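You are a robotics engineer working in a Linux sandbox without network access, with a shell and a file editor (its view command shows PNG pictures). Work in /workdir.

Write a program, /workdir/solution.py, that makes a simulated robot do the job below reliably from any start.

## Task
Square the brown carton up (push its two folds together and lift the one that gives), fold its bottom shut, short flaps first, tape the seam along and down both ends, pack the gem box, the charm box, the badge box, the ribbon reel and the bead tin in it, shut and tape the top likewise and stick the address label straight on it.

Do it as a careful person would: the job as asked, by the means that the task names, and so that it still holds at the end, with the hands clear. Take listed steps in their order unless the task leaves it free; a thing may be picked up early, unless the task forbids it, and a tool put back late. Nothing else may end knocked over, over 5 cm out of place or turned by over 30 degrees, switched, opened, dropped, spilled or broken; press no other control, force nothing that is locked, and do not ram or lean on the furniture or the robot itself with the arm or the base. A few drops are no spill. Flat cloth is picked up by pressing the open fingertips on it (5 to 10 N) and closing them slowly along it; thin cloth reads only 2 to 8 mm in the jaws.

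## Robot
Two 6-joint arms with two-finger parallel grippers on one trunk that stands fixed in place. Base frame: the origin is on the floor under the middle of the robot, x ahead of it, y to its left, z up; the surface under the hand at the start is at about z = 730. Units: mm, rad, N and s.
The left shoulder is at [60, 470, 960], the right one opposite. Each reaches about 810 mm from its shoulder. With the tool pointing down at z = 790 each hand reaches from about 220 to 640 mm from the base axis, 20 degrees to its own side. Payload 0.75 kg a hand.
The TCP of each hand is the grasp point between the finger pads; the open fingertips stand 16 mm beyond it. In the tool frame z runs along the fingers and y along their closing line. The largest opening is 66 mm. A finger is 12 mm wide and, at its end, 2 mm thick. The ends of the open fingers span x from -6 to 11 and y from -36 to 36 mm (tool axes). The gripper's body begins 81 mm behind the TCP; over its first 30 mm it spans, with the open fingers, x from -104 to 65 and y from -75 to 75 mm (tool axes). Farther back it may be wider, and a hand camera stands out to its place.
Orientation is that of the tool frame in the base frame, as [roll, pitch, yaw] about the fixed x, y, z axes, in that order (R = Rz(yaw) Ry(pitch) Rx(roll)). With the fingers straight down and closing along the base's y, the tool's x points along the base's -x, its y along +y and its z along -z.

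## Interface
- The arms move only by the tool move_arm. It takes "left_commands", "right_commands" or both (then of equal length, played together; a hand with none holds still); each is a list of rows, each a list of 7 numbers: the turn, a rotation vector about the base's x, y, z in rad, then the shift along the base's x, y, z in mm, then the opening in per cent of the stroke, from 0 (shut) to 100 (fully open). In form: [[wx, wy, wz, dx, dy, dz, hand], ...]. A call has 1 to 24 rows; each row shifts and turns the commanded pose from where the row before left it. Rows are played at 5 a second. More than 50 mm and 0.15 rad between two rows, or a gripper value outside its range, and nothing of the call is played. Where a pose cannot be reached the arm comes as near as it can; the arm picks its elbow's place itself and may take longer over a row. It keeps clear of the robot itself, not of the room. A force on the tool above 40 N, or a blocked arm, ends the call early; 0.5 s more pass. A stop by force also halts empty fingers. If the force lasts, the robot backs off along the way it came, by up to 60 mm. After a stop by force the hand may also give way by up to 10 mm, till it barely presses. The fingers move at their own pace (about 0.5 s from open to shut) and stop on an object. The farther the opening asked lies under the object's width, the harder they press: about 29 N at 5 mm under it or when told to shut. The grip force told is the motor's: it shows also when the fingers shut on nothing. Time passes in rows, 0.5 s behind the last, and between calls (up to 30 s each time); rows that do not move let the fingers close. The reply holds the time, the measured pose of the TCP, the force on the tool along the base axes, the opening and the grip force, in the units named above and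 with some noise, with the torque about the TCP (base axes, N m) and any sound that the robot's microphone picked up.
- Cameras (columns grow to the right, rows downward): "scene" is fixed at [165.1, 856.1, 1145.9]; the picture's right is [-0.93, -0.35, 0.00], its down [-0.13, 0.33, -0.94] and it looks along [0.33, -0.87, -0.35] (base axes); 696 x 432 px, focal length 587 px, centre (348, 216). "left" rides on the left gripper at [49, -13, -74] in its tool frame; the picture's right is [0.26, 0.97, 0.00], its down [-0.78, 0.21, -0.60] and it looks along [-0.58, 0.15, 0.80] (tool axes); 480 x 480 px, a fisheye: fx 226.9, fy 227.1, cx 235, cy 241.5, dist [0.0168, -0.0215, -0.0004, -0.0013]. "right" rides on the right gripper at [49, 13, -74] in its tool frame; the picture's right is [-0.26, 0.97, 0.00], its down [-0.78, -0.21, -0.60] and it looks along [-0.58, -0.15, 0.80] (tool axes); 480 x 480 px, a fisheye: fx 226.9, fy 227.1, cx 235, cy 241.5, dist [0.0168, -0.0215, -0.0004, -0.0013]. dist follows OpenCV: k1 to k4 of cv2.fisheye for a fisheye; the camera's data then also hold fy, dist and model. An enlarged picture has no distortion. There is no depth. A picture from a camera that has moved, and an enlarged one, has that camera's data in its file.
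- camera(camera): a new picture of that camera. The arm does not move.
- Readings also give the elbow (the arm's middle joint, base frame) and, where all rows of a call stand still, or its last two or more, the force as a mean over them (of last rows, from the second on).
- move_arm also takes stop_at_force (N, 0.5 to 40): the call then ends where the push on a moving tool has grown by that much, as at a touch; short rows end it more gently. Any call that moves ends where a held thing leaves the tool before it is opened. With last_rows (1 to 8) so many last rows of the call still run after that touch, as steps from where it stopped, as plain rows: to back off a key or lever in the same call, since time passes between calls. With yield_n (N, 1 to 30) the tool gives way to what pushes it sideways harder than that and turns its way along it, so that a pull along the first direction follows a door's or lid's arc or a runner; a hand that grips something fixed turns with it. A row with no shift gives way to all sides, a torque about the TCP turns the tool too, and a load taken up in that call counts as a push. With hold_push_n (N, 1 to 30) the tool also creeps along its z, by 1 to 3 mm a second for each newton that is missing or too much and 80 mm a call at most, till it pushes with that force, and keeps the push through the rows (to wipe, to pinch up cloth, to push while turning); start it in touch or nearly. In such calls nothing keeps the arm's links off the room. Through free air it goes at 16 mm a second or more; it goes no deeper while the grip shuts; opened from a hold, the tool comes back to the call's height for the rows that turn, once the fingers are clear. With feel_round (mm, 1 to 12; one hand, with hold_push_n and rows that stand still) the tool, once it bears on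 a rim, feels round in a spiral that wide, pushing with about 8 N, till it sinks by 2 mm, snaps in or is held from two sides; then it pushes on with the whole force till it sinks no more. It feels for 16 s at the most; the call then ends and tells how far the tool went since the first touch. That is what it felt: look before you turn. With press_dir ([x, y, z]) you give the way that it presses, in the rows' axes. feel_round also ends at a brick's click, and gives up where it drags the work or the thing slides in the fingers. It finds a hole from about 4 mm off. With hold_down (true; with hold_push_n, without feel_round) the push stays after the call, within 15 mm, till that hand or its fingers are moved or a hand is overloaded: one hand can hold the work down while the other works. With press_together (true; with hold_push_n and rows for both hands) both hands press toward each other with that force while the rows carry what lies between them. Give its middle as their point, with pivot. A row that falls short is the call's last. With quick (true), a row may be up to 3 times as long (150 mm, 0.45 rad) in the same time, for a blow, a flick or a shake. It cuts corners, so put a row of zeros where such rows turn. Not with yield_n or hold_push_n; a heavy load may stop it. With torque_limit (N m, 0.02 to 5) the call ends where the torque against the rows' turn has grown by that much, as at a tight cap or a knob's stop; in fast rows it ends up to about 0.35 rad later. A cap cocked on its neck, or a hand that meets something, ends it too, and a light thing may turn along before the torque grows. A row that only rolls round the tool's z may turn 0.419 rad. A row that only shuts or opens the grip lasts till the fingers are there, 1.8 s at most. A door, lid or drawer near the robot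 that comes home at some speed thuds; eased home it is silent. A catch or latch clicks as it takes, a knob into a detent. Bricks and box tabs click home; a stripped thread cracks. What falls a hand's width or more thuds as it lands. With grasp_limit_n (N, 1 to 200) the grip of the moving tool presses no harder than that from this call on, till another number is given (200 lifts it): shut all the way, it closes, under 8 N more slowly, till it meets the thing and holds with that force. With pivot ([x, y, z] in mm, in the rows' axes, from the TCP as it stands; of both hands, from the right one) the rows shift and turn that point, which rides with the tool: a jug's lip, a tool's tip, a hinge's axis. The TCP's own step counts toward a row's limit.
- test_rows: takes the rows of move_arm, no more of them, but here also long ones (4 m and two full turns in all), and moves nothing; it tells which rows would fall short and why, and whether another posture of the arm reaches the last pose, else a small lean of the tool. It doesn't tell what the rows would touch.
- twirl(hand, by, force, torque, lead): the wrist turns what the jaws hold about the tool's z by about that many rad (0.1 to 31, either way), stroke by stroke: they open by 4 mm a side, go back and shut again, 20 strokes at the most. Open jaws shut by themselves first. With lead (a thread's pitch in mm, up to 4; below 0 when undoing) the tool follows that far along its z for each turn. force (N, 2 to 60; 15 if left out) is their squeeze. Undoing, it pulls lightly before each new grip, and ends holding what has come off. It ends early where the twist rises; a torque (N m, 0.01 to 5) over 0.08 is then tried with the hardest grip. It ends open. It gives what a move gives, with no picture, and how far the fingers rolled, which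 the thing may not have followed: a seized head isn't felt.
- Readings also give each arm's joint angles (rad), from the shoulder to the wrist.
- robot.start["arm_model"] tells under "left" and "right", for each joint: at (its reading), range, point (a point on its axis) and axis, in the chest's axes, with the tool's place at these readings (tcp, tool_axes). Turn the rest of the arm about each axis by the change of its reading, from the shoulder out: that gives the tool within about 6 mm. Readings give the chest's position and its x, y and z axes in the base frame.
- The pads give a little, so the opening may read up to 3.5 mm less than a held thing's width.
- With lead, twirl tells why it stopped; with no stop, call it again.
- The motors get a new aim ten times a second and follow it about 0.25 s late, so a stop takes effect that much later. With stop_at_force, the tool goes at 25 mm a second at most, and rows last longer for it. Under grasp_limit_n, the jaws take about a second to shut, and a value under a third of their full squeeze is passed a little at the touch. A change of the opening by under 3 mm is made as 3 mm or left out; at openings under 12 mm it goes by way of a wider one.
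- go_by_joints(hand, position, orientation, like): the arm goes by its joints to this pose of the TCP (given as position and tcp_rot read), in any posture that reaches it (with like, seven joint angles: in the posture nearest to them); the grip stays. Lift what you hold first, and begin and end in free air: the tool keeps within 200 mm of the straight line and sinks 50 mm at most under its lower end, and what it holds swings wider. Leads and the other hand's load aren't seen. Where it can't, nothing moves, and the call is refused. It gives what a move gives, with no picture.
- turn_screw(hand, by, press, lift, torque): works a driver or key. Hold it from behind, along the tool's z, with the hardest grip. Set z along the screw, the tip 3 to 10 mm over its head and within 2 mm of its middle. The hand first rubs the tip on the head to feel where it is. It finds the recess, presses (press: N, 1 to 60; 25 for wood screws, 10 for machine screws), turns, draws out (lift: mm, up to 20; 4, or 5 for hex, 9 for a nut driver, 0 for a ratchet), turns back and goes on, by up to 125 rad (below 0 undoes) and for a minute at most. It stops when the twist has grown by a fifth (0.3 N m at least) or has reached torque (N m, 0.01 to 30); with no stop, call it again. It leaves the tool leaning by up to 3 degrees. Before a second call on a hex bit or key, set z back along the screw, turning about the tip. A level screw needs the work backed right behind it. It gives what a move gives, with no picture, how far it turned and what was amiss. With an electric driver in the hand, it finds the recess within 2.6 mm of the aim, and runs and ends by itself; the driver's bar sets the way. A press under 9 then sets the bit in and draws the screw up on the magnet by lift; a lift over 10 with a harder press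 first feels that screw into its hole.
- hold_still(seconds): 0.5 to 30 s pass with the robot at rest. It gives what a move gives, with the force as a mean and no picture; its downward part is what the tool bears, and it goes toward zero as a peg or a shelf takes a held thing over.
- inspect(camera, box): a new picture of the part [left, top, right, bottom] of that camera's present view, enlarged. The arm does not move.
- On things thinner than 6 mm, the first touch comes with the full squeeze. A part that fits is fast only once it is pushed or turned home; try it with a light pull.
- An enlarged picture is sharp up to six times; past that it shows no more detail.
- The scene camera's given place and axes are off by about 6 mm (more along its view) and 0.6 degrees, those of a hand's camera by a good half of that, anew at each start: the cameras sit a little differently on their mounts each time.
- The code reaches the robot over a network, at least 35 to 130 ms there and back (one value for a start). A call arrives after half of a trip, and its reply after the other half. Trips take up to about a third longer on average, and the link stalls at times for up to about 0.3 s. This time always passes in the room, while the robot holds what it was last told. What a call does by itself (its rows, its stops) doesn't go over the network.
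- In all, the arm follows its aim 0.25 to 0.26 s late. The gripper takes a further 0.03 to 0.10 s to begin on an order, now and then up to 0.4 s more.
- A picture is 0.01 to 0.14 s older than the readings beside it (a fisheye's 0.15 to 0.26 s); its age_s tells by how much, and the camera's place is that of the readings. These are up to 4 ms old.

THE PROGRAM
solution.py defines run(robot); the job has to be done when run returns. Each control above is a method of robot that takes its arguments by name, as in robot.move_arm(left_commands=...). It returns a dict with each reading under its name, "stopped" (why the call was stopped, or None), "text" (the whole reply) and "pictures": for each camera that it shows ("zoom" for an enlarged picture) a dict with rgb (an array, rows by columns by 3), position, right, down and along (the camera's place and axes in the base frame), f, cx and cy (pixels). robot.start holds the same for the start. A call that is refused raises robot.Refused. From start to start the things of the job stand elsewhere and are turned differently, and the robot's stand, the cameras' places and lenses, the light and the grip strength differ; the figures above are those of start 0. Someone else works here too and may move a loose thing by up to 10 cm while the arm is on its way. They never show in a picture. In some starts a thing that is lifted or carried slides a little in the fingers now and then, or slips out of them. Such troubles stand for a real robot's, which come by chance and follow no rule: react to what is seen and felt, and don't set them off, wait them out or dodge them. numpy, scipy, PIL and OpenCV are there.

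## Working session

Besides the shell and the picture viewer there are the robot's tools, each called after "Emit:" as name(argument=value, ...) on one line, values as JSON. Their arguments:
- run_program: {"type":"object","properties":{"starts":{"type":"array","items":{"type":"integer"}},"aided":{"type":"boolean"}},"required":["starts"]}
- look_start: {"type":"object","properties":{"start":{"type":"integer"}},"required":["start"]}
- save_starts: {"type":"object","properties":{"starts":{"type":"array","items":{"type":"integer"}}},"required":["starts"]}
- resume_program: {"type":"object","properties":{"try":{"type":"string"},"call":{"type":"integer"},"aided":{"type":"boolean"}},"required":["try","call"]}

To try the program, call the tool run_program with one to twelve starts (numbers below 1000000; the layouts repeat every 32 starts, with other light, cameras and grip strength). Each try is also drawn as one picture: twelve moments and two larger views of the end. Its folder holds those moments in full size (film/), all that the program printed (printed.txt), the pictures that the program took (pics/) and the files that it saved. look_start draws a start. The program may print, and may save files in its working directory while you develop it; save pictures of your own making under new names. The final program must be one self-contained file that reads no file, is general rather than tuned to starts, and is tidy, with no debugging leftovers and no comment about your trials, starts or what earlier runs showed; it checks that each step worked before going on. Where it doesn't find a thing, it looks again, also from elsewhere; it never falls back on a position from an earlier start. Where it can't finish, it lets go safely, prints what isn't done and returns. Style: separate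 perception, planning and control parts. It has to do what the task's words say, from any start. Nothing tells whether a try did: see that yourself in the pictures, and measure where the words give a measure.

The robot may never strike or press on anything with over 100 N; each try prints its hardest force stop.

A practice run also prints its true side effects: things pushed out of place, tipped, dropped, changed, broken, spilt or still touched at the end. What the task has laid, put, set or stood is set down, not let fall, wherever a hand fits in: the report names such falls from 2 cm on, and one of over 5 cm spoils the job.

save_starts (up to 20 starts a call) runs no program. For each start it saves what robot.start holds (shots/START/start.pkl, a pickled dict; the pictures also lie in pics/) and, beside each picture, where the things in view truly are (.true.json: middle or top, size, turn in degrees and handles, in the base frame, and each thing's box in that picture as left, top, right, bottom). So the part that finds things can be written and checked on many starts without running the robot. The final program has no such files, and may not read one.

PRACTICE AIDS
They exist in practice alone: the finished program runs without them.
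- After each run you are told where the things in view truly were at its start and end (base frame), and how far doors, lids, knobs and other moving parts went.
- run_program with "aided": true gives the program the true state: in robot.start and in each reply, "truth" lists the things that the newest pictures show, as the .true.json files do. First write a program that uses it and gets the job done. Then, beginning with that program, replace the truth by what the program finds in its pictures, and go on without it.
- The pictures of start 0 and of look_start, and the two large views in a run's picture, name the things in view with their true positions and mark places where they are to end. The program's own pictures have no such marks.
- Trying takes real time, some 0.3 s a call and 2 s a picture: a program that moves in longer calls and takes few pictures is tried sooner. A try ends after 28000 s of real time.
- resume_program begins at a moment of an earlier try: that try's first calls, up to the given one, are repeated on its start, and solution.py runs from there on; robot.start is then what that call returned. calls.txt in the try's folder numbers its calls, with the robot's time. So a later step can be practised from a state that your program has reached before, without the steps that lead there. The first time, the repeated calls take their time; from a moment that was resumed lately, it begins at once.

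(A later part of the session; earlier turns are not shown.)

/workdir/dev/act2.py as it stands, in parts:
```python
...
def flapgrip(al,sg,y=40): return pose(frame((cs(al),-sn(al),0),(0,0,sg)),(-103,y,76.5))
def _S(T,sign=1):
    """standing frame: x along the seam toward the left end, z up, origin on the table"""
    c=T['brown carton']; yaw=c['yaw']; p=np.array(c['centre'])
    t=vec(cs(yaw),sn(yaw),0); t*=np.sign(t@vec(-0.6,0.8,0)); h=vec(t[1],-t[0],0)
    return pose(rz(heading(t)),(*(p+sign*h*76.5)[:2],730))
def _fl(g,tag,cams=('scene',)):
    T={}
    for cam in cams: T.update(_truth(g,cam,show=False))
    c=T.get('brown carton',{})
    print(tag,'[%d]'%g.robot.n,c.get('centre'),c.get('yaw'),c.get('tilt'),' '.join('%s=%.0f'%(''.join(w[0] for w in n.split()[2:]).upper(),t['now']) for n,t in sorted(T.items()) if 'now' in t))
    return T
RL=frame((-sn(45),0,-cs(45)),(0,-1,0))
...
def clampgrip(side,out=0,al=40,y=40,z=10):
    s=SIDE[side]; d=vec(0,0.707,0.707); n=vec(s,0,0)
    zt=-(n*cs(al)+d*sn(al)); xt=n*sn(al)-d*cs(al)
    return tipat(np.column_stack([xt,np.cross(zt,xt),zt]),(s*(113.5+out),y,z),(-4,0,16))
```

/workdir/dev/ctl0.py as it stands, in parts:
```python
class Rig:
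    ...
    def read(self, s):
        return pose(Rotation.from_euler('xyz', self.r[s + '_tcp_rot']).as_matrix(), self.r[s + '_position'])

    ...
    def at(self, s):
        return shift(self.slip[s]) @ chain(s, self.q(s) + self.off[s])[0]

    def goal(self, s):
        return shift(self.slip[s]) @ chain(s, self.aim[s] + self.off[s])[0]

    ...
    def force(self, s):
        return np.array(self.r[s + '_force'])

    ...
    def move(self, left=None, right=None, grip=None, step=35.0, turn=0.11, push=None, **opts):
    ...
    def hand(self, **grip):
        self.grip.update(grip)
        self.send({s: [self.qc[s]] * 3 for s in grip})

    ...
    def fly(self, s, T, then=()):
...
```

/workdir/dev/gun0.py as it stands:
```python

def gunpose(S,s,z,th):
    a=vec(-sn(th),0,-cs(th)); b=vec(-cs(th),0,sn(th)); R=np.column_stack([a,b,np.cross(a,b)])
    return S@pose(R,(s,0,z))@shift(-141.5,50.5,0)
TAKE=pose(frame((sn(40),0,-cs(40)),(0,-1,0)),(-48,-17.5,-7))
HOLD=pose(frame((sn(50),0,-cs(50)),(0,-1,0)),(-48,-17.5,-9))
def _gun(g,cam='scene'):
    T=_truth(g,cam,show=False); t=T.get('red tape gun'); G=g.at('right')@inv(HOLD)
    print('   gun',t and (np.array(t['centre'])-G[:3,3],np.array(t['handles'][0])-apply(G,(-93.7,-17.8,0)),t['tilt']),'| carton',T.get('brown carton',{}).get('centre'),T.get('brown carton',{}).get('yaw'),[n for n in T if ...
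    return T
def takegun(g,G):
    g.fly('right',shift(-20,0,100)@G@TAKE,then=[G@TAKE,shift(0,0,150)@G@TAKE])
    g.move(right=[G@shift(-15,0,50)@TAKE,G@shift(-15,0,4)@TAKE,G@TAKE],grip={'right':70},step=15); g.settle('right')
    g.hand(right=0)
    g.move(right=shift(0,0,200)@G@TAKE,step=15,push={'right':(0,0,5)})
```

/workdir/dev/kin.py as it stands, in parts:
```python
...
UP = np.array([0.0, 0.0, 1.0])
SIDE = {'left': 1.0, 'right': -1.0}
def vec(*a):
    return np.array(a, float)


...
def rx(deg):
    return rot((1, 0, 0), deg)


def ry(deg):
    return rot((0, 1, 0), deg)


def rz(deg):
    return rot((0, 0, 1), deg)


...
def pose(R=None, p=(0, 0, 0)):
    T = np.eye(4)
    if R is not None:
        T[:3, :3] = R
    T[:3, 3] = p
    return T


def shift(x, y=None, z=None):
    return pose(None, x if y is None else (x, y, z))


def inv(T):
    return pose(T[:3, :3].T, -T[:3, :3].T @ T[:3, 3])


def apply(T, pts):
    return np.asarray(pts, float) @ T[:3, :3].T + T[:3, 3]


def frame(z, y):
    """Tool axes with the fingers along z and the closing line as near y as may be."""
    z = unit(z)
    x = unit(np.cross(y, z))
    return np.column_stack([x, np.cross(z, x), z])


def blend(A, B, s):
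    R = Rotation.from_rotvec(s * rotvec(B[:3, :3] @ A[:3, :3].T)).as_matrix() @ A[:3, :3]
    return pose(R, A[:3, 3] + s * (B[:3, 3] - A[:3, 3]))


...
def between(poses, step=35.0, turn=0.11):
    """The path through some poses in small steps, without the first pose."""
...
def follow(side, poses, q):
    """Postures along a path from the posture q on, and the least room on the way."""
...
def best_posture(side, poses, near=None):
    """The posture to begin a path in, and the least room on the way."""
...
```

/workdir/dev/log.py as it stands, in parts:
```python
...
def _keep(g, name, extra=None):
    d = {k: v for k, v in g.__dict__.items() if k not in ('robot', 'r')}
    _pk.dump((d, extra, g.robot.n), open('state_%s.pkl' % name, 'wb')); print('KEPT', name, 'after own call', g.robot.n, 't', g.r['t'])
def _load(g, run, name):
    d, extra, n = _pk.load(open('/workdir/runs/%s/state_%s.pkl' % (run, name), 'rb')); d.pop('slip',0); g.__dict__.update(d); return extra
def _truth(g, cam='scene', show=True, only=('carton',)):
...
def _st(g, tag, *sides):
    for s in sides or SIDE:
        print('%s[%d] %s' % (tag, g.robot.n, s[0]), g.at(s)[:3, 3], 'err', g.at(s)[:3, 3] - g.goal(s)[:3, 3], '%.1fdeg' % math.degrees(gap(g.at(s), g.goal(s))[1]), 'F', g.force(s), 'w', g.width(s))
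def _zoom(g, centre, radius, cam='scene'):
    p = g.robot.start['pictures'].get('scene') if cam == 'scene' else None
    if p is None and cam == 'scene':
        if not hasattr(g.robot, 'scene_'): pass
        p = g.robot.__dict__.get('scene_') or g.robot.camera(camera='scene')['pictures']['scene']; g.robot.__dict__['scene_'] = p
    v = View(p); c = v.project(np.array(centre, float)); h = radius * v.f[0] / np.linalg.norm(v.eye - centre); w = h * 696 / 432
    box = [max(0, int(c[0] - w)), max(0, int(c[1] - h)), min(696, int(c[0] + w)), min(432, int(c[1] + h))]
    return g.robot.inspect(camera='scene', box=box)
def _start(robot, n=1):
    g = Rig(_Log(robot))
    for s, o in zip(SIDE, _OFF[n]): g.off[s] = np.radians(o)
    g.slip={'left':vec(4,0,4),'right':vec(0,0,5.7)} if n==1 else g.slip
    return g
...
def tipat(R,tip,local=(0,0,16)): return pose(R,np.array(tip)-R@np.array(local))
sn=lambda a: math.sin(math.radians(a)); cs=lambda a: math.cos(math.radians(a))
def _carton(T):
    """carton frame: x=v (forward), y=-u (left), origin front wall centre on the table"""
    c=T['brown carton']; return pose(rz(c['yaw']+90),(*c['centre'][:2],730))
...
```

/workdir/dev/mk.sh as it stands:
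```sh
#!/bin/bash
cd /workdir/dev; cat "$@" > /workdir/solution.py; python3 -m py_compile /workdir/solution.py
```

```bash
cd /workdir/dev; cat > e34.py <<'E'
def run(robot):
    g=_start(robot); _load(g,'029_start1','squared'); g.slip['right']=vec(0,6,5.7)
    T=_truth(g); K0=_carton(T)@shift(0,0,78.5)
    H=flapgrip(25,1)
    g.move(right=shift(-30,-130,80)@g.goal('right'))
    g.move(shift(-25,0,50)@g.goal('left'))
    def weigh(tag):
        F=[]
        for z in (70,40,70,40):
            g.move(shift(0,0,z)@K0@H,step=6); r=g.robot.hold_still(seconds=2); F.append([*r['left_force'],*(np.array(r['left_torque'])*100)])
        print(tag,np.mean(F,0),np.array(F)[:,2]); _fl(g,tag)
    g.move([K0@H@shift(0,0,-50)],grip={'left':60}); g.move(K0@H,step=15); g.hand(left=0); _st(g,'grip','left')
    weigh('with')
    g.move(shift(0,0,-1)@K0@H,step=6); g.hand(left=60); g.move(K0@H@shift(0,0,-50)); g.move(shift(0,0,40)@K0@H@shift(0,0,-50)); g.move(shift(0,0,40)@K0@H)
    weigh('without')
    # outward range of the upper flap: lift it with a finger while the right hand pins the upper wall
    T=_truth(g); K0=_carton(T)@shift(0,0,78.5)
    P=lambda h: K0@tipat(frame((0,sn(35),-cs(35)),(1,0,0)),(-20,-70,78.5+h),(-4,0,16))
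    g.fly('right',P(60)); g.move(right=P(0),grip={'right':0},step=8); g.move(right=P(-1),push={'right':(0,0,-6)})
    g.move([shift(0,0,40)@K0@H@shift(0,0,-50),K0@H@shift(0,0,-50),K0@H],step=15); g.hand(left=0)
    for b in (10,25,45):
        g.move(K0@shift(-46,0,76.5)@pose(ry(b))@shift(46,0,-76.5)@H,step=8); _st(g,'out%d'%b,'left'); _fl(g,'  at')
    g.hand(left=60); g.move(g.goal('left')@shift(0,0,-50)); _fl(g,'rest')
E
./mk.sh kin.py cam.py ctl0.py log.py gun0.py act2.py e34.py
```

```text
(no output)
```

Emit:
resume_program(try="029_start1", call=37, aided=true)

```text
start 1: the program ran to its end; ended at 131 s after 44 calls; force stops 0; side effects: oc carton back is still touched; picture: runs/062_start1/film.png
truly, at the start (base frame, mm): brown carton middle [460.0, 80.0, 732.0], turned -90.0 degrees; gem box middle [380.0, 421.0, 744.0], turned -55.0 degrees; brown carton inside top [420.0, 80.0, 808.0], turned -90.0 degrees; charm box middle [486.0, 463.0, 745.0], turned 130.0 degrees; badge box middle [359.0, 238.0, 742.0], turned -20.0 degrees; ribbon reel middle [455.0, 284.0, 744.0], turned 162.0 degrees; bead tin middle [622.0, 427.0, 743.0], turned 68.0 degrees; address label middle [515.0, -440.0, 805.0], turned -90.0 degrees; brown carton back bottom flap middle [376.0, -70.0, 741.0], turned to 0.0 degrees (shut 90.0, open 0.0); brown carton back wall middle [460.0, -70.0, 741.0], turned to 178.0 degrees (shut 90.0, open 0.0); brown carton front bottom flap middle [376.0, 80.0, 732.0], turned to 0.0 degrees (shut 90.0, open 0.0); brown carton left bottom flap middle [380.0, 115.0, 738.0], turned to 0.0 degrees (shut 90.0, open 0.0); brown carton left wall middle [460.0, 115.0, 738.0], turned to 2.0 degrees (shut 90.0, open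 0.0); brown carton back top flap middle [544.0, -70.0, 741.0], turned to 0.0 degrees (shut 90.0, open 0.0); brown carton front top flap middle [544.0, 80.0, 732.0], turned to 0.0 degrees (shut 90.0, open 0.0); brown carton left top flap middle [540.0, 115.0, 738.0], turned to 0.0 degrees (shut 90.0, open 0.0)
truly, at the end (base frame, mm): brown carton middle [494.0, 45.0, 732.0], turned -89.0 degrees; gem box middle [380.0, 421.0, 744.0], turned -55.0 degrees; brown carton inside top [454.0, 44.0, 808.0], turned -89.0 degrees; charm box middle [486.0, 463.0, 745.0], turned 130.0 degrees; badge box middle [359.0, 238.0, 742.0], turned -20.0 degrees; ribbon reel middle [455.0, 284.0, 744.0], turned 162.0 degrees; bead tin middle [622.0, 427.0, 743.0], turned 68.0 degrees; address label middle [515.0, -440.0, 805.0], turned -90.0 degrees; brown carton back wall middle [494.0, 28.0, 884.0], turned to 96.5 degrees (shut 90.0, open 0.0); brown carton back bottom flap middle [412.0, 27.0, 894.0], turned to -15.1 degrees (shut 90.0, open 0.0); brown carton right bottom flap middle [416.0, -76.0, 808.0], turned to 1.4 degrees (shut 90.0, open 0.0); brown carton back top flap middle [578.0, 30.0, 884.0], turned to 0.0 degrees (shut 90.0, open 0.0); brown carton right top flap middle [576.0, -74.0, 808.0], turned to -0.0 degrees (shut 90.0, open 0.0); brown carton left bottom flap middle [412.0, 147.0, 808.0], turned to 0.5 degrees (shut 90.0, open 0.0); brown carton front bottom flap middle [410.0, 44.0, 732.0], turned to 0.1 degrees (shut 90.0, open 0.0); brown carton left wall middle [492.0, 149.0, 808.0], turned to 83.5 degrees (shut 90.0, open 0.0)
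truly, parts that move: brown carton back bottom flap turns from 90 (shut) to 0 (open) degrees: 0 at the start, -39.3 to 1.3 on the way, -15.1 at the end; brown carton back wall turns from 90 (shut) to 0 (open) degrees: 178 at the start, 92 to 178 on the way, 96.5 at the end; brown carton front bottom flap turns from 90 (shut) to 0 (open) degrees: 0 at the start, -0.1 to 0.1 on the way, 0.1 at the end; brown carton left bottom flap turns from 90 (shut) to 0 (open) degrees: 0 at the start, 0 to 0.5 on the way, 0.5 at the end; brown carton left wall turns from 90 (shut) to 0 (open) degrees: 2 at the start, 2 to 88 on the way, 83.5 at the end; brown carton back top flap turns from 90 (shut) to 0 (open) degrees: 0 at the start, 0 to 0 on the way, 0 at the end; brown carton front top flap turns from 90 (shut) to 0 (open) degrees: 0 at the start, 0 to 0 on the way, 0 at the end; brown carton left top flap turns from 90 (shut) to 0 (open) degrees: 0 at the start, 0 to 0 on the way, -0 at the end
  truth[1]: brown carton [487.  40. 732.] yaw -87.0 tilt 0; BBF=0 FBF=-0 RBF=2 LBF=0 BW=92 RW=88 LW=88
grip[6] l [381.5  74.1 882.7] err [-0.6 -0.4 -2.3] 0.5deg F [-3.2  3.9  4.7] w 2.6
with [-0.2 -0.5 -1.7  4.8 14.2  3.8] [-7.1  4.9 -8.5  4. ]
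with [15] [484.0, 42.0, 766.0] -87.0 2 BBF=1 BTF=0 BW=92 FBF=0 LBF=0 LW=88 RBF=2 RW=88
without [-0.2 -0.1 -1.1  3.5  3.8 -2.2] [-7.8  4.7 -6.5  5. ]
without [29] [491.0, 44.0, 732.0] -88.0 0 BBF=1 BTF=0 BW=95 FBF=0 LBF=0 LW=85 RBF=2 RW=85
  truth[30]: brown carton [491.  44. 732.] yaw -88.0 tilt 0; BBF=1 BW=95 LBF=0 LW=85 FBF=0 RBF=2 BTF=0 RW=85
out10[36] l [385.4  77.3 892.2] err [-2.1 -3.2 -2.7] 0.4deg F [ 3.  -6.4 -9.7] w 2.6
  at [37] [491.0, 44.0, 732.0] -88.0 0 BBF=-8 BTF=0 BW=96 LBF=0 LW=84 RBF=1 RTF=-0 RW=84
out25[38] l [389.3  78.  905.9] err [-2.7 -2.6 -3.2] 0.6deg F [-1.6  1.  -8.3] w 2.9
  at [39] [492.0, 44.0, 732.0] -88.0 0 BBF=-21 BTF=0 BW=96 LBF=0 LW=84 RBF=1 RTF=-0 RW=84
out45[40] l [400.1  78.1 923.4] err [-3.2 -2.9 -1.9] 1.4deg F [-0.1 -0.8 -6.9] w 3.2
  at [41] [492.0, 44.0, 732.0] -88.0 0 BBF=-39 BTF=0 BW=96 LBF=0 LW=84 RBF=1 RTF=-0 RW=84
rest [44] [494.0, 45.0, 732.0] -89.0 0 BBF=-15 BTF=0 BW=96 FBF=0 LBF=0 RBF=1 RTF=-0 RW=84
```

```bash
cd /workdir/dev; cat > e35.py <<'E'
def run(robot):
    g=_start(robot); _load(g,'054_start1','touch')
    B0=pose(rz(143),(433,-70,851)); S=shift(0,0,49.5)@B0
    def z(tag,pic=False):
        T=_truth(g,show=False); c=T['brown carton']
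        print(tag,c['centre'],c['yaw'],c['tilt'],*[apply(inv(S)@g.at(s),(0,0,16)) for s in SIDE],*[B0[:3,:3].T@g.force(s) for s in SIDE])
        if pic: _zoom(g,(435,-65,880),170)
    g.move(*[B0@clampgrip(s,30,y=25,z=0) for s in SIDE]); g.move(*[B0@clampgrip(s,30,y=25,z=130) for s in SIDE])
    def V(s,out,h=0,al=45):
        k=SIDE[s]; zt=vec(-k*cs(al),0,-sn(al)); yt=vec(-k*sn(al),0,cs(al))
        opts=[]
        for sg in (1,-1):
            T=S@tipat(frame(zt,sg*yt),(k*(113.5+out),0,-38+h),(0,-33*sg,16)); opts.append(T)
        return opts[pick[s]]
    pick={s:0 for s in SIDE}
    for s in SIDE:
        sc=[]
        for i in (0,1):
            pick[s]=i; sc.append(best_posture(s,[V(s,40,80),V(s,0),V(s,0,25)])[1])
        pick[s]=int(np.argmax(sc)); print(s,sc)
        g.fly(s,V(s,40,80),then=[V(s,0)])
    g.move(*[V(s,15) for s in SIDE],grip={'left':100,'right':100}); g.move(*[V(s,0) for s in SIDE],step=5); z('touch')
    P={s:-S[:3,0]*SIDE[s]*8 for s in SIDE}
    g.move(*[[V(s,0)]*3 for s in SIDE],push=P); z('clamp',True)
    g.move(*[V(s,0,25) for s in SIDE],push=P,step=5); z('up',True)
    g.move(*[V(s,0,0) for s in SIDE],push=P,step=5); z('down')
    g.move(*[[V(s,0)]*3 for s in SIDE]); g.move(*[V(s,30,90) for s in SIDE])
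    T=_truth(g,show=False); S=shift(0,0,170.5)@_S(T)
    L=lambda x,y,h: S@tipat(RL,(x,y,h),(7,0,16))
    g.fly('left',L(50,0,60)); g.move(L(50,0,0),grip={'left':75},step=8); g.move(L(50,0,-1),push={'left':(0,0,-18)})
    C=lambda out,h: shift(0,0,-49.5)@S@clampgrip('right',out,y=25,z=h)
    g.fly('right',C(30,100)); g.move(right=C(15,0)); 
    for out,f in ((15,0),(0,7)):
        g.move(right=C(out,0),step=5); g.move(right=[C(out,0)]*3,push={'right':S[:3,0]*f})
        for h in (20,0,20,0): g.move(right=C(out,h),push={'right':S[:3,0]*f},step=5); z('f%d h%d'%(f,h))
E
./mk.sh kin.py cam.py ctl0.py log.py gun0.py act2.py e35.py
```

```text
(no output)
```

Emit:
resume_program(try="054_start1", call=248, aided=true)

```text
start 1: the program crashed; ended at 350 s after 3 calls; force stops 0; side effects: none; picture: runs/063_start1/film.png
truly, at the start (base frame, mm): brown carton middle [460.0, 80.0, 732.0], turned -90.0 degrees; gem box middle [380.0, 421.0, 744.0], turned -55.0 degrees; brown carton inside top [420.0, 80.0, 808.0], turned -90.0 degrees; charm box middle [486.0, 463.0, 745.0], turned 130.0 degrees; badge box middle [359.0, 238.0, 742.0], turned -20.0 degrees; ribbon reel middle [455.0, 284.0, 744.0], turned 162.0 degrees; bead tin middle [622.0, 427.0, 743.0], turned 68.0 degrees; address label middle [515.0, -440.0, 805.0], turned -90.0 degrees; brown carton back bottom flap middle [376.0, -70.0, 741.0], turned to 0.0 degrees (shut 90.0, open 0.0); brown carton back wall middle [460.0, -70.0, 741.0], turned to 178.0 degrees (shut 90.0, open 0.0); brown carton front bottom flap middle [376.0, 80.0, 732.0], turned to 0.0 degrees (shut 90.0, open 0.0); brown carton left bottom flap middle [380.0, 115.0, 738.0], turned to 0.0 degrees (shut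 90.0, open 0.0); brown carton left wall middle [460.0, 115.0, 738.0], turned to 2.0 degrees (shut 90.0, open 0.0); brown carton back top flap middle [544.0, -70.0, 741.0], turned to 0.0 degrees (shut 90.0, open 0.0); brown carton front top flap middle [544.0, 80.0, 732.0], turned to 0.0 degrees (shut 90.0, open 0.0); brown carton left top flap middle [540.0, 115.0, 738.0], turned to 0.0 degrees (shut 90.0, open 0.0)
truly, at the end (base frame, mm): brown carton middle [389.0, -134.0, 851.0], turned -37.0 degrees; gem box middle [380.0, 421.0, 744.0], turned -55.0 degrees; brown carton inside top [435.0, -72.0, 891.0], turned -37.0 degrees; charm box middle [486.0, 463.0, 745.0], turned 130.0 degrees; badge box middle [359.0, 238.0, 742.0], turned -20.0 degrees; ribbon reel middle [455.0, 284.0, 744.0], turned 162.0 degrees; bead tin middle [622.0, 427.0, 743.0], turned 68.0 degrees; address label middle [515.0, -440.0, 805.0], turned -90.0 degrees; brown carton left bottom flap middle [374.0, -25.0, 893.0], turned to 90.0 degrees (shut 90.0, open 0.0); brown carton left wall middle [343.0, -3.0, 851.0], turned to 92.3 degrees (shut 90.0, open 0.0); brown carton right bottom flap middle [491.0, -115.0, 893.0], turned to 90.0 degrees (shut 90.0, open 0.0); brown carton right wall middle [522.0, -137.0, 851.0], turned to 92.3 degrees (shut 90.0, open 0.0); brown carton back bottom flap middle [453.0, -37.0, 897.0], turned to 90.3 degrees (shut 90.0, open 0.0); brown carton front bottom flap middle [412.0, -103.0, 897.0], turned to 90.2 degrees (shut 90.0, open 0.0); brown carton left top flap middle [343.0, -3.0, 772.0], turned to -0.0 degrees (shut 90.0, open 0.0); brown carton back wall middle [476.0, -7.0, 851.0], turned to 87.7 degrees (shut 90.0, open 0.0)
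truly, parts that move: brown carton back bottom flap turns from 90 (shut) to 0 (open) degrees: 0 at the start, 0 to 90.3 on the way, 90.3 at the end; brown carton back wall turns from 90 (shut) to 0 (open) degrees: 178 at the start, 87.7 to 178 on the way, 87.7 at the end; brown carton front bottom flap turns from 90 (shut) to 0 (open) degrees: 0 at the start, 0 to 90.2 on the way, 90.2 at the end; brown carton left bottom flap turns from 90 (shut) to 0 (open) degrees: 0 at the start, 0 to 90 on the way, 90 at the end; brown carton left wall turns from 90 (shut) to 0 (open) degrees: 2 at the start, 2 to 92.3 on the way, 92.3 at the end; brown carton back top flap turns from 90 (shut) to 0 (open) degrees: 0 at the start, 0 to 0 on the way, 0 at the end; brown carton front top flap turns from 90 (shut) to 0 (open) degrees: 0 at the start, 0 to 0 on the way, 0 at the end; brown carton left top flap turns from 90 (shut) to 0 (open) degrees: 0 at the start, 0 to 0 on the way, -0 at the end
left [np.float64(0.32964534373202237), np.float64(0.21104244139008266)]
right [-9.0, -9.0]
TIGHT right -9.0 None
Traceback (most recent call last):
  File "solution.py", line 549, in run
    g.fly(s,V(s,40,80),then=[V(s,0)])
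    ~~~~~^^^^^^^^^^^^^^^^^^^^^^^^^^^^
  File "solution.py", line 361, in fly
    q = q - self.off[s]
        ~~^~~~~~~~~~~~~
TypeError: unsupported operand type(s) for -: 'NoneType' and 'float'
```

```bash
cd /workdir/dev; cat >> act2.py <<'E'
def own(s,t=30,hd=None):
    """fingers down, leaning from the arm's own side"""
    hd=-SIDE[s]*65 if hd is None else hd
    return rz(hd)@frame((sn(t),0,-cs(t)),(0,1,0))
def drag(g,S0,S1,spots={'left':(70,-20),'right':(-70,20)},f=6):
    P=lambda S,s,h: tipat(own(s),apply(S,(*spots[s],h)),(-4,0,16))
    for s in SIDE: g.fly(s,P(S0,s,60))
    g.move(*[P(S0,s,15) for s in SIDE],grip={'left':0,'right':0}); g.move(*[P(S0,s,0) for s in SIDE],step=6)
    F={s:(0,0,-f) for s in SIDE}
    g.move(*[P(S0,s,-1) for s in SIDE],push=F)
    g.move(*[[P(blend(S0,S1,t),s,-1) for t in np.linspace(0,1,9)[1:]] for s in SIDE],push=F,step=10)
    g.move(*[P(S1,s,0) for s in SIDE]); g.move(*[P(S1,s,60) for s in SIDE])
E
python3 - <<'E'
s=open('e35.py').read()
s=s.replace("    def V(s,out","    drag(g,S,pose(rz(90),(450,0,900.5))); T=_fl(g,'dragged'); c=T['brown carton']; B0=pose(rz(c['yaw']+180),c['centre'])@shift(0,-76.5,0); S=shift(0,0,49.5)@B0; _keep(g,'mid',S)\n    def V(s,out")
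s=s.replace("S=shift(0,0,170.5)@_S(T)","c=T['brown carton']; S=shift(0,0,49.5)@pose(rz(c['yaw']+180),c['centre'])@shift(0,-76.5,0)")
s=s.replace("S@tipat(RL,(x,y,h),(7,0,16))","tipat(own('left'),apply(S,(x,y,h)),(-4,0,16))")
open('e35.py','w').write(s)
E
./mk.sh kin.py cam.py ctl0.py log.py gun0.py act2.py e35.py
```

```text
(no output)
```

Emit:
resume_program(try="054_start1", call=248, aided=true)

```text
start 1: the program crashed; ended at 366 s after 12 calls; force stops 0; side effects: none; picture: runs/064_start1/film.png
truly, at the start (base frame, mm): brown carton middle [460.0, 80.0, 732.0], turned -90.0 degrees; gem box middle [380.0, 421.0, 744.0], turned -55.0 degrees; brown carton inside top [420.0, 80.0, 808.0], turned -90.0 degrees; charm box middle [486.0, 463.0, 745.0], turned 130.0 degrees; badge box middle [359.0, 238.0, 742.0], turned -20.0 degrees; ribbon reel middle [455.0, 284.0, 744.0], turned 162.0 degrees; bead tin middle [622.0, 427.0, 743.0], turned 68.0 degrees; address label middle [515.0, -440.0, 805.0], turned -90.0 degrees; brown carton back bottom flap middle [376.0, -70.0, 741.0], turned to 0.0 degrees (shut 90.0, open 0.0); brown carton back wall middle [460.0, -70.0, 741.0], turned to 178.0 degrees (shut 90.0, open 0.0); brown carton front bottom flap middle [376.0, 80.0, 732.0], turned to 0.0 degrees (shut 90.0, open 0.0); brown carton left bottom flap middle [380.0, 115.0, 738.0], turned to 0.0 degrees (shut 90.0, open 0.0); brown carton left wall middle [460.0, 115.0, 738.0], turned to 2.0 degrees (shut 90.0, open 0.0); brown carton back top flap middle [544.0, -70.0, 741.0], turned to 0.0 degrees (shut 90.0, open 0.0); brown carton front top flap middle [544.0, 80.0, 732.0], turned to 0.0 degrees (shut 90.0, open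 0.0); brown carton left top flap middle [540.0, 115.0, 738.0], turned to 0.0 degrees (shut 90.0, open 0.0)
truly, at the end (base frame, mm): brown carton middle [364.0, -33.0, 851.0], turned -77.0 degrees; gem box middle [380.0, 421.0, 744.0], turned -55.0 degrees; brown carton inside top [439.0, -16.0, 891.0], turned -77.0 degrees; charm box middle [486.0, 463.0, 745.0], turned 130.0 degrees; badge box middle [359.0, 238.0, 742.0], turned -20.0 degrees; ribbon reel middle [455.0, 284.0, 744.0], turned 162.0 degrees; bead tin middle [622.0, 427.0, 743.0], turned 68.0 degrees; address label middle [515.0, -440.0, 805.0], turned -90.0 degrees; brown carton right bottom flap middle [454.0, -85.0, 893.0], turned to 90.0 degrees (shut 90.0, open 0.0); brown carton front bottom flap middle [401.0, -25.0, 897.0], turned to 90.2 degrees (shut 90.0, open 0.0); brown carton back bottom flap middle [475.0, -1.0, 897.0], turned to 90.3 degrees (shut 90.0, open 0.0); brown carton right wall middle [464.0, -122.0, 851.0], turned to 92.3 degrees (shut 90.0, open 0.0); brown carton left bottom flap middle [423.0, 59.0, 893.0], turned to 90.0 degrees (shut 90.0, open 0.0); brown carton back wall middle [512.0, 8.0, 851.0], turned to 87.7 degrees (shut 90.0, open 0.0); brown carton left wall middle [413.0, 96.0, 851.0], turned to 92.3 degrees (shut 90.0, open 0.0); brown carton front top flap middle [363.0, -34.0, 768.0], turned to -1.1 degrees (shut 90.0, open 0.0)
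truly, parts that move: brown carton back bottom flap turns from 90 (shut) to 0 (open) degrees: 0 at the start, 0 to 90.3 on the way, 90.3 at the end; brown carton back wall turns from 90 (shut) to 0 (open) degrees: 178 at the start, 87.7 to 178 on the way, 87.7 at the end; brown carton front bottom flap turns from 90 (shut) to 0 (open) degrees: 0 at the start, 0 to 90.2 on the way, 90.2 at the end; brown carton left bottom flap turns from 90 (shut) to 0 (open) degrees: 0 at the start, 0 to 90 on the way, 90 at the end; brown carton left wall turns from 90 (shut) to 0 (open) degrees: 2 at the start, 2 to 92.3 on the way, 92.3 at the end; brown carton back top flap turns from 90 (shut) to 0 (open) degrees: 0 at the start, -0.1 to 0 on the way, -0.1 at the end; brown carton front top flap turns from 90 (shut) to 0 (open) degrees: 0 at the start, -1.1 to 0 on the way, -1.1 at the end; brown carton left top flap turns from 90 (shut) to 0 (open) degrees: 0 at the start, -0.6 to 0 on the way, -0.6 at the end
dragged [11] [364.0, -33.0, 851.0] -77.0 90 BBF=90 BW=88 FBF=90 LBF=90 LTF=-1 LW=92 RTF=1 RW=92
KEPT mid after own call 11 t 363.2
left [np.float64(0.4376596960861209), np.float64(0.4376596960861209)]
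STOP None ["left hand out of reach, approached as far as the arm can: row 12 (row 12: the arm can't take that pose from this posture; short by 16.0 mm and 0.087 rad)"]
Traceback (most recent call last):
  File "solution.py", line 562, in run
    g.fly(s,V(s,40,80),then=[V(s,0)])
    ~~~~~^^^^^^^^^^^^^^^^^^^^^^^^^^^^
  File "solution.py", line 376, in fly
    if np.abs(self.q(s) - q).max() > 0.3: raise RuntimeError('other posture %s %s' % (q, self.q(s)))
                                          ^^^^^^^^^^^^^^^^^^^^^^^^^^^^^^^^^^^^^^^^^^^^^^^^^^^^^^^^^^
RuntimeError: other posture [ 0.6  0.2  1.9 -2.4 -0.7  0.2] [ 0.7  0.3  1.7 -1.7  0.1  0.4]
```

```bash
cd /workdir/dev; tail -3 ../runs/064_start1/calls.txt; python3 - <<'E'
s=open('e35.py').read()
a=s.index("    g=_start"); b=s.index("    def z(")
s=s[:a]+"    g=_start(robot); S=_load(g,'064_start1','mid'); B0=shift(0,0,-49.5)@S\n"+s[b:]
a=s.index("    g.move(*[B0@clampgrip(s,30"); b=s.index("    def V(")
s=s[:a]+s[b:]
s=s.replace("sc.append(best_posture(s,[V(s,40,80),V(s,0),V(s,0,25)])[1])","sc.append(follow(s,between([g.goal(s),V(s,40,80),V(s,0),V(s,0,25)]),g.aim[s])[1])")
s=s.replace("g.fly(s,V(s,40,80),then=[V(s,0)])","g.move(**{s:V(s,40,80)},grip={s:100})")
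s=s.replace("g.fly('left',L(50,0,60))","g.move(L(50,0,60))").replace("g.fly('right',C(30,100))","g.move(right=C(30,100))")
open('e35.py','w').write(s)
E
./mk.sh kin.py cam.py ctl0.py log.py gun0.py act2.py e35.py
```

```text
258 363.2 s move_arm
259 363.3 s camera
260 366.4 s move_arm
```

Emit:
resume_program(try="064_start1", call=259, aided=true)

```text
start 1: the program ran to its end; ended at 409 s after 41 calls; force stops 0; side effects: oc carton right is still touched; oc carton back bottom is still touched; oc carton front bottom is still touched; picture: runs/065_start1/film.png
truly, at the start (base frame, mm): brown carton middle [460.0, 80.0, 732.0], turned -90.0 degrees; gem box middle [380.0, 421.0, 744.0], turned -55.0 degrees; brown carton inside top [420.0, 80.0, 808.0], turned -90.0 degrees; charm box middle [486.0, 463.0, 745.0], turned 130.0 degrees; badge box middle [359.0, 238.0, 742.0], turned -20.0 degrees; ribbon reel middle [455.0, 284.0, 744.0], turned 162.0 degrees; bead tin middle [622.0, 427.0, 743.0], turned 68.0 degrees; address label middle [515.0, -440.0, 805.0], turned -90.0 degrees; brown carton back bottom flap middle [376.0, -70.0, 741.0], turned to 0.0 degrees (shut 90.0, open 0.0); brown carton back wall middle [460.0, -70.0, 741.0], turned to 178.0 degrees (shut 90.0, open 0.0); brown carton front bottom flap middle [376.0, 80.0, 732.0], turned to 0.0 degrees (shut 90.0, open 0.0); brown carton left bottom flap middle [380.0, 115.0, 738.0], turned to 0.0 degrees (shut 90.0, open 0.0); brown carton left wall middle [460.0, 115.0, 738.0], turned to 2.0 degrees (shut 90.0, open 0.0); brown carton back top flap middle [544.0, -70.0, 741.0], turned to 0.0 degrees (shut 90.0, open 0.0); brown carton front top flap middle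 [544.0, 80.0, 732.0], turned to 0.0 degrees (shut 90.0, open 0.0); brown carton left top flap middle [540.0, 115.0, 738.0], turned to 0.0 degrees (shut 90.0, open 0.0)
truly, at the end (base frame, mm): brown carton middle [365.0, -31.0, 851.0], turned -77.0 degrees; gem box middle [380.0, 421.0, 744.0], turned -55.0 degrees; charm box middle [486.0, 463.0, 745.0], turned 130.0 degrees; badge box middle [359.0, 238.0, 742.0], turned -20.0 degrees; ribbon reel middle [455.0, 284.0, 744.0], turned 162.0 degrees; bead tin middle [622.0, 427.0, 743.0], turned 68.0 degrees; address label middle [515.0, -440.0, 805.0], turned -90.0 degrees; brown carton left bottom flap middle [424.0, 61.0, 893.0], turned to 90.1 degrees (shut 90.0, open 0.0); brown carton right wall middle [465.0, -120.0, 851.0], turned to 92.3 degrees (shut 90.0, open 0.0); brown carton front bottom flap middle [402.0, -23.0, 897.0], turned to 90.3 degrees (shut 90.0, open 0.0); brown carton left wall middle [414.0, 98.0, 851.0], turned to 92.3 degrees (shut 90.0, open 0.0); brown carton back bottom flap middle [476.0, 1.0, 897.0], turned to 90.3 degrees (shut 90.0, open 0.0); brown carton right top flap middle [464.0, -119.0, 771.0], turned to 1.0 degrees (shut 90.0, open 0.0); brown carton back wall middle [513.0, 9.0, 851.0], turned to 87.7 degrees (shut 90.0, open 0.0); brown carton left top flap middle [414.0, 98.0, 771.0], turned to -0.6 degrees (shut 90.0, open 0.0); brown carton front top flap middle [365.0, -32.0, 768.0], turned to -0.2 degrees (shut 90.0, open 0.0)
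truly, parts that move: brown carton back bottom flap turns from 90 (shut) to 0 (open) degrees: 0 at the start, 0 to 90.3 on the way, 90.3 at the end; brown carton back wall turns from 90 (shut) to 0 (open) degrees: 178 at the start, 87.7 to 178 on the way, 87.7 at the end; brown carton front bottom flap turns from 90 (shut) to 0 (open) degrees: 0 at the start, 0 to 90.3 on the way, 90.3 at the end; brown carton left bottom flap turns from 90 (shut) to 0 (open) degrees: 0 at the start, 0 to 90.1 on the way, 90.1 at the end; brown carton left wall turns from 90 (shut) to 0 (open) degrees: 2 at the start, 2 to 92.3 on the way, 92.3 at the end; brown carton back top flap turns from 90 (shut) to 0 (open) degrees: 0 at the start, -0.1 to 7 on the way, 6.7 at the end; brown carton front top flap turns from 90 (shut) to 0 (open) degrees: 0 at the start, -1 to 0.2 on the way, -0.2 at the end; brown carton left top flap turns from 90 (shut) to 0 (open) degrees: 0 at the start, -0.6 to 0 on the way, -0.6 at the end
left [np.float64(-0.050643012555345646), np.float64(0.4376596960861209)]
right [np.float64(0.0008280352593796891), np.float64(0.21153740371922236)]
touch [367.0, -39.0, 851.0] -76.0 90 [ 95.5  -0.4 -26.5] [-98.6  -2.1 -17.2] [8.4 4.3 3.3] [-5.7 12.   0.8]
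clamp [363.0, -29.0, 851.0] -77.0 90 [ 91.1   3.8 -26.4] [-88.6   1.5 -15.9] [13.5  2.5  7. ] [-13.2  12.3   0.5]
up [360.0, -28.0, 873.0] -77.0 90 [93.2  6.4 -5.2] [-86.2   2.5   7.1] [ 8.2 -0.1 -7.7] [-8.9 -0.1 -6.7]
down [362.0, -27.0, 851.0] -77.0 90 [ 92.7   3.5 -26.5] [-86.9   2.3 -15.7] [ 9.3 -2.4  7.9] [-9.6 -2.7  5.3]
f0 h20 [365.0, -32.0, 851.0] -77.0 90 [52.1  2.4  1.2] [-132.9   22.1  -33.1] [-0.7 -1.1 28.2] [-0.3 -2.7 -7. ]
f0 h0 [365.0, -32.0, 851.0] -77.0 90 [52.1  2.4  1.2] [-131.8   22.9  -54.7] [ 0.4  0.2 28.2] [-2.5  7.3  3.8]
f0 h20 [365.0, -32.0, 851.0] -77.0 90 [51.9  2.6  1.2] [-129.8   21.4  -31.3] [ 0.  -0.7 28.2] [ 2.8 -7.7 -7.6]
f0 h0 [365.0, -32.0, 851.0] -77.0 90 [51.9  2.6  1.2] [-129.9   22.7  -53.2] [ 0.2  0.1 27.8] [-1.   3.9  4.5]
f7 h20 [365.0, -32.0, 851.0] -77.0 90 [52.2  2.6  1.1] [-123.9   18.1  -34.1] [ 0.2 -0.4 29.8] [-11.5  -7.4  -8. ]
f7 h0 [365.0, -32.0, 851.0] -77.0 90 [52.3  2.6  1.1] [-123.8   21.   -56.7] [ 1.  -0.  28.8] [-13.2   6.1   5.2]
f7 h20 [365.0, -32.0, 851.0] -77.0 90 [52.3  2.6  1.1] [-123.9   17.6  -32.2] [ 0.1 -0.8 28.4] [-11.7  -7.1  -7.8]
f7 h0 [365.0, -31.0, 851.0] -77.0 90 [52.6  2.5  1.1] [-123.6   19.5  -56.2] [ 2.6 -1.  29. ] [-13.9   5.6   4.1]
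```

```bash
cd /workdir
python3 - <<'E'
import json,glob,numpy as np
for n in range(32):
    T={}
    for f in glob.glob('/workdir/shots/%d/pics/*.true.json'%n):
        d=json.load(open(f))
        for t in (d if isinstance(d,list) else d.get('things',d)): T[t['name']]=t
    def f(k,yaw=True):
        t=T.get(k)
        if not t: return '      -      ' if yaw else '   -    '
        return '%3d,%4d'%tuple(t['centre'][:2])+(',%4d'%t['yaw'] if yaw else '')
    print('%2d'%n,'C',f('brown carton'),'G',f('red tape gun',False),'L',f('address label'),'|',' '.join(f(k,False) for k in ('gem box','charm box','badge box','ribbon reel','bead tin')))
E
sed -n 1,60p dev/t12.py
```

```text
 0 C 394,   4, -70 G    -     L 528,-499, -85 | 522, 226 405, 206 530, 390 418, 303 630, 352
 1 C 460,  80, -90 G    -     L 515,-440, -90 | 380, 421 486, 463 359, 238 455, 284 622, 427
 2 C 437,  45, -86 G    -     L 604,-438, -82 | 398, 228 423, 451 495, 272 557, 412 686, 324
 3 C 384,  59, -96 G    -     L 586,-508, -66 | 659, 331 564, 140 390, 361 526, 383 419, 257
 4 C 427, 111, -94 G 449,-231 L 407,-413, -87 | 463, 371 310, 347 704, 374 297, 439 558, 297
 5 C       -       G 499,-231 L 515,-390, -90 | 390, 335 377, 521 522, 406 552, 277 694, 366
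 6 C 410,  80, -90 G    -     L 465,-440, -90 | 299, 367 442, 356 472, 459 456, 235 530, 365
 7 C 415,  16,-104 G    -     L 564,-560, -68 | 396, 229 651, 185 578, 360 338, 322 498, 259
 8 C       -       G 499,-281 L 438,-436,-117 | 417, 300 321, 249 635, 272 516, 250 650, 412
 9 C 352, 102, -85 G    -     L 414,-429, -99 | 604, 423 321, 440 311, 325 488, 322 476, 444
10 C 441, 167, -91 G    -     L 505,-348, -72 | 373, 451 493, 550 592, 493 337, 330 476, 433
11 C 495,  28, -93 G 499,-331 L 571,-505, -79 | 385, 216 494, 231 403, 356 588, 197 618, 304
12 C 385, 105, -90 G    -     L 563,-411, -61 | 451, 353 318, 367 319, 457 573, 270 436, 457
13 C 446,  95, -92 G    -     L 516,-407, -90 | 553, 309 381, 313 408, 404 428, 500 657, 392
14 C 410,  80, -90 G    -     L 465,-440, -90 | 322, 265 431, 222 518, 441 587, 164 635, 334
15 C 410, -20, -90 G    -     L 465,-540, -90 | 331, 149 296, 335 385, 370 521, 327 437, 219
16 C 438,  46, -83 G    -     L 484,-441, -78 | 333, 238 577, 395 404, 422 479, 414 479, 310
17 C 459,   4, -82 G    -     L 417,-503, -86 | 506, 368 377, 311 649, 259 470, 170 568, 231
18 C 421,  69, -77 G    -     L 509,-444, -82 | 365, 424 556, 332 474, 367 699, 321 456, 263
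19 C 410, 130, -90 G    -     L 465,-390, -90 | 363, 338 323, 523 532, 503 432, 445 580, 166
20 C 497, 153, -90 G    -     L 619,-338,-115 | 492, 360 395, 320 442, 476 616, 470 610, 353
21 C 363, 108, -56 G 449,-231 L 393,-419, -85 | 374, 385 282, 503 478, 476    -     614, 390
22 C       -       G    -     L 502,-389,-100 | 326, 370 336, 481 578, 489 434, 458 612, 350
23 C 410,  -8,-104 G    -     L 395,-534, -87 | 379, 187 323, 292 432, 325 575, 300 538, 213
24 C 380, 114, -91 G    -     L 569,-393,-100 | 428, 314 441, 425 549, 430 330, 478 677, 406
25 C 424,  10, -85 G    -     L 459,-507, -65 | 569, 353 316, 201 390, 303 453, 217 328, 406
26 C       -       G 449,-181 L 548,-354, -65 | 371, 394 478, 531 501, 394 292, 517 581, 527
27 C 399,  41, -90 G    -     L 536,-490,-107 | 393, 254 499, 218 527, 338 592, 258 494, 422
28 C 347,  50, -81 G    -     L 488,-439, -89 | 384, 289 286, 401 546, 426 395, 440 533, 136
29 C 464,  43, -84 G    -     L 398,-436, -88 | 414, 327 351, 424 332, 242 558, 435 460, 454
30 C 404,  58, -70 G    -     L 406,-463, -89 | 375, 344 391, 237 487, 395 492, 257 604, 422
31 C 411, 148, -82 G    -     L 471,-403, -68 | 482, 330 322, 341 573, 229 480, 472 320, 473
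exec(open('util.py').read())
sn=lambda a: math.sin(math.radians(a)); cs=lambda a: math.cos(math.radians(a))
exec(open('gun0.py').read())
for ga in (50,):
  H=pose(frame((sn(ga),0,-cs(ga)),(0,-1,0)),(-48,-17.5,-9))
  for xc,yc in ((400,0),(440,0),(440,-40),(440,-80),(480,0),(480,-40),(480,-80),(480,-120)):
    for top in (897,825):
      out=[]
      for psi in (0,15,30,45,60,75,90):
        S=pose(rz(180-psi),(xc,yc,top))
        P=[gunpose(S,*p)@H for p in ((-126,-50,0),(-126,12,0),(0,12,30),(126,12,55),(126,-50,55),(126,-50,20))]
        r=[np.linalg.norm(T[:3,3]-200*T[:3,2]-shoulder('right')) for T in P]
        q,l=best_posture('right',P); out.append('%5.2f(%d,%d)'%(l,r[1],r[3]))
      print(xc,yc,top,*out)
```

```bash
cd /workdir/dev; cat > flip0.py <<'E'

def vee(s,sg,tau,h,out=0,phi=35,roll=1):
    """hand on a vertical edge; carton frame: origin on the table under its middle, x along the seam to the left"""
    k=SIDE[s]; d=-k*vec(cs(phi),sg*sn(phi),0)
    M=k*vec(113.5-33*sn(phi),sg*(78.25-33*cs(phi)),0)+vec(0,0,h)-out*d
    x=UP*roll; R=np.column_stack([x,np.cross(d,x),d]); c=7 if tau*roll>0 else -4
    T=tipat(R,M,(1.5,0,16))
    return T@shift(c,0,16)@pose(ry(-tau*roll))@shift(-c,0,-16)
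AX=28.4
def flip_path(c0,psi0,c1,psi1,sg,turn,h0=98,n=13,clear=18):
    """carton poses; psi is the heading of the clamp's axis"""
    F=pose(rz(sg*AX),(0,0,h0)); corners=np.array([(x,y,z) for x in (-114,114) for y in (-79,79) for z in (0,170.5)])
    out=[]
    for t in np.linspace(0,1,n):
        K=pose(rz(psi0+(psi1-psi0)*t)@rx(180*turn*t),(*(np.array(c0)*(1-t)+np.array(c1)*t),0))@inv(F)
        K[2,3]+=730-apply(K,corners)[:,2].min(); out.append(K)
    return out
E
cat > t14.py <<'E'
exec(open('util.py').read())
sn=lambda a: math.sin(math.radians(a)); cs=lambda a: math.cos(math.radians(a))
def tipat(R,tip,local=(0,0,16)): return pose(R,np.array(tip)-R@np.array(local))
exec(open('flip0.py').read())
for c0,p0,c1,p1 in (((433,-70),114.6,(433,-30),114.6),((433,-70),114.6,(433,30),90),((433,-70),114.6,(433,30),70),((480,-70),114.6,(480,30),90),((400,-70),114.6,(400,30),90),((439,-16),74.6,(439,0),90)):
  for turn in (1,-1):
    o=[]
    for s in SIDE:
        P=flip_path(c0,p0,c1,p1,-1,turn)
        H=[shift(0,0,20)@K@vee(s,-1,35*cs(180*t),98) for K,t in zip(P,np.linspace(0,1,13))]
        q,l=best_posture(s,H)
        o.append('%s %.2f %s -> %s'%(s,l,np.round(q,1) if q is not None else None, np.round(follow(s,between(H),q)[0][-1],1) if l>-9 else None))
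    print(c0,p0,c1,p1,turn,*o)
print(vee('left',-1,35,98).round(2))
E
python3 t14.py
```

```text
(433, -70) 114.6 (433, -30) 114.6 1 left 0.32 [ 0.8  0.5  2.  -1.1 -0.4 -2.4] -> [ 0.8  0.5  2.1 -0.4 -0.4  0.3] right 0.02 [ 0.3  0.7  1.4 -2.1 -1.3 -2.1] -> [ 0.4  0.9  1.1 -2.2 -1.4  1.1]
(433, -70) 114.6 (433, -30) 114.6 -1 left -0.15 [0.8 0.5 2.  2.  0.4 0.8] -> [ 0.8  0.5  2.1  2.7  0.4 -2.9] right -0.11 [0.3 0.7 1.4 1.  1.3 1. ] -> [ 0.4  0.9  1.1  0.9  1.4 -2.1]
(433, -70) 114.6 (433, 30) 90 1 left 0.33 [ 0.8  0.5  2.  -1.1 -0.4 -2.4] -> [ 0.4  0.5  2.  -1.6 -0.8  0.8] right 0.18 [ 0.3  0.7  1.4 -2.1 -1.3 -2.1] -> [ 0.5  0.7  1.7 -1.8 -0.9  1. ]
(433, -70) 114.6 (433, 30) 90 -1 left 0.22 [0.8 0.5 2.  2.  0.4 0.8] -> [ 0.4  0.5  2.   1.5  0.8 -2.3] right 0.26 [0.3 0.7 1.4 1.  1.3 1. ] -> [ 0.5  0.7  1.7  1.3  0.9 -2.1]
(433, -70) 114.6 (433, 30) 70 1 left 0.33 [ 0.8  0.5  2.  -1.1 -0.4 -2.4] -> [ 0.3  0.7  1.5 -2.  -1.1  1. ] right 0.29 [ 0.3  0.7  1.4 -2.1 -1.3 -2.1] -> [ 0.7  0.5  2.  -1.2 -0.6  0.7]
(433, -70) 114.6 (433, 30) 70 -1 left 0.24 [0.8 0.5 2.  2.  0.4 0.8] -> [ 0.3  0.7  1.5  1.1  1.1 -2.1] right 0.37 [0.3 0.7 1.4 1.  1.3 1. ] -> [ 0.7  0.5  2.   1.9  0.6 -2.4]
(480, -70) 114.6 (480, 30) 90 1 left 0.36 [ 0.7  0.5  1.8 -1.4 -0.5 -2.1] -> [ 0.4  0.6  1.8 -1.7 -0.8  1. ] right 0.08 [ 0.2  0.9  1.2 -2.2 -1.4 -2. ] -> [ 0.5  0.8  1.5 -1.9 -1.   1.1]
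(480, -70) 114.6 (480, 30) 90 -1 left 0.23 [0.7 0.5 1.8 1.8 0.5 1. ] -> [ 0.4  0.6  1.8  1.4  0.8 -2.2] right 0.13 [0.2 0.9 1.2 1.  1.4 1.1] -> [ 0.5  0.8  1.5  1.2  1.  -2. ]
(400, -70) 114.6 (400, 30) 90 1 left 0.32 [ 0.8  0.4  2.1 -0.9 -0.4 -2.5] -> [ 0.5  0.5  2.1 -1.5 -0.8  0.7] right 0.24 [ 0.3  0.6  1.6 -2.1 -1.2 -2.2] -> [ 0.5  0.6  1.8 -1.7 -0.9  0.9]
(400, -70) 114.6 (400, 30) 90 -1 left 0.12 [0.8 0.4 2.1 2.2 0.4 0.6] -> [ 0.5  0.5  2.1  1.6  0.8 -2.4] right 0.33 [0.3 0.6 1.6 1.1 1.2 1. ] -> [ 0.5  0.6  1.8  1.4  0.9 -2.2]
(439, -16) 74.6 (439, 0) 90 1 left 0.15 [ 0.4  0.8  1.3 -2.1 -1.3 -2. ] -> [ 0.5  0.6  1.9 -1.6 -0.7  0.9] right 0.45 [ 0.6  0.4  2.2 -1.1 -0.5 -2.5] -> [ 0.4  0.7  1.7 -1.8 -0.9  1. ]
(439, -16) 74.6 (439, 0) 90 -1 left 0.40 [0.4 0.8 1.3 1.  1.3 1.2] -> [ 0.5  0.6  1.9  1.6  0.7 -2.3] right 0.35 [0.6 0.4 2.2 2.  0.5 0.7] -> [ 0.4  0.7  1.7  1.3  0.9 -2.2]
[[ -0.47   0.57  -0.67 108.6 ]
 [  0.33   0.82   0.47 -61.04]
 [  0.82   0.    -0.57 106.94]
 [  0.     0.     0.     1.  ]]
```

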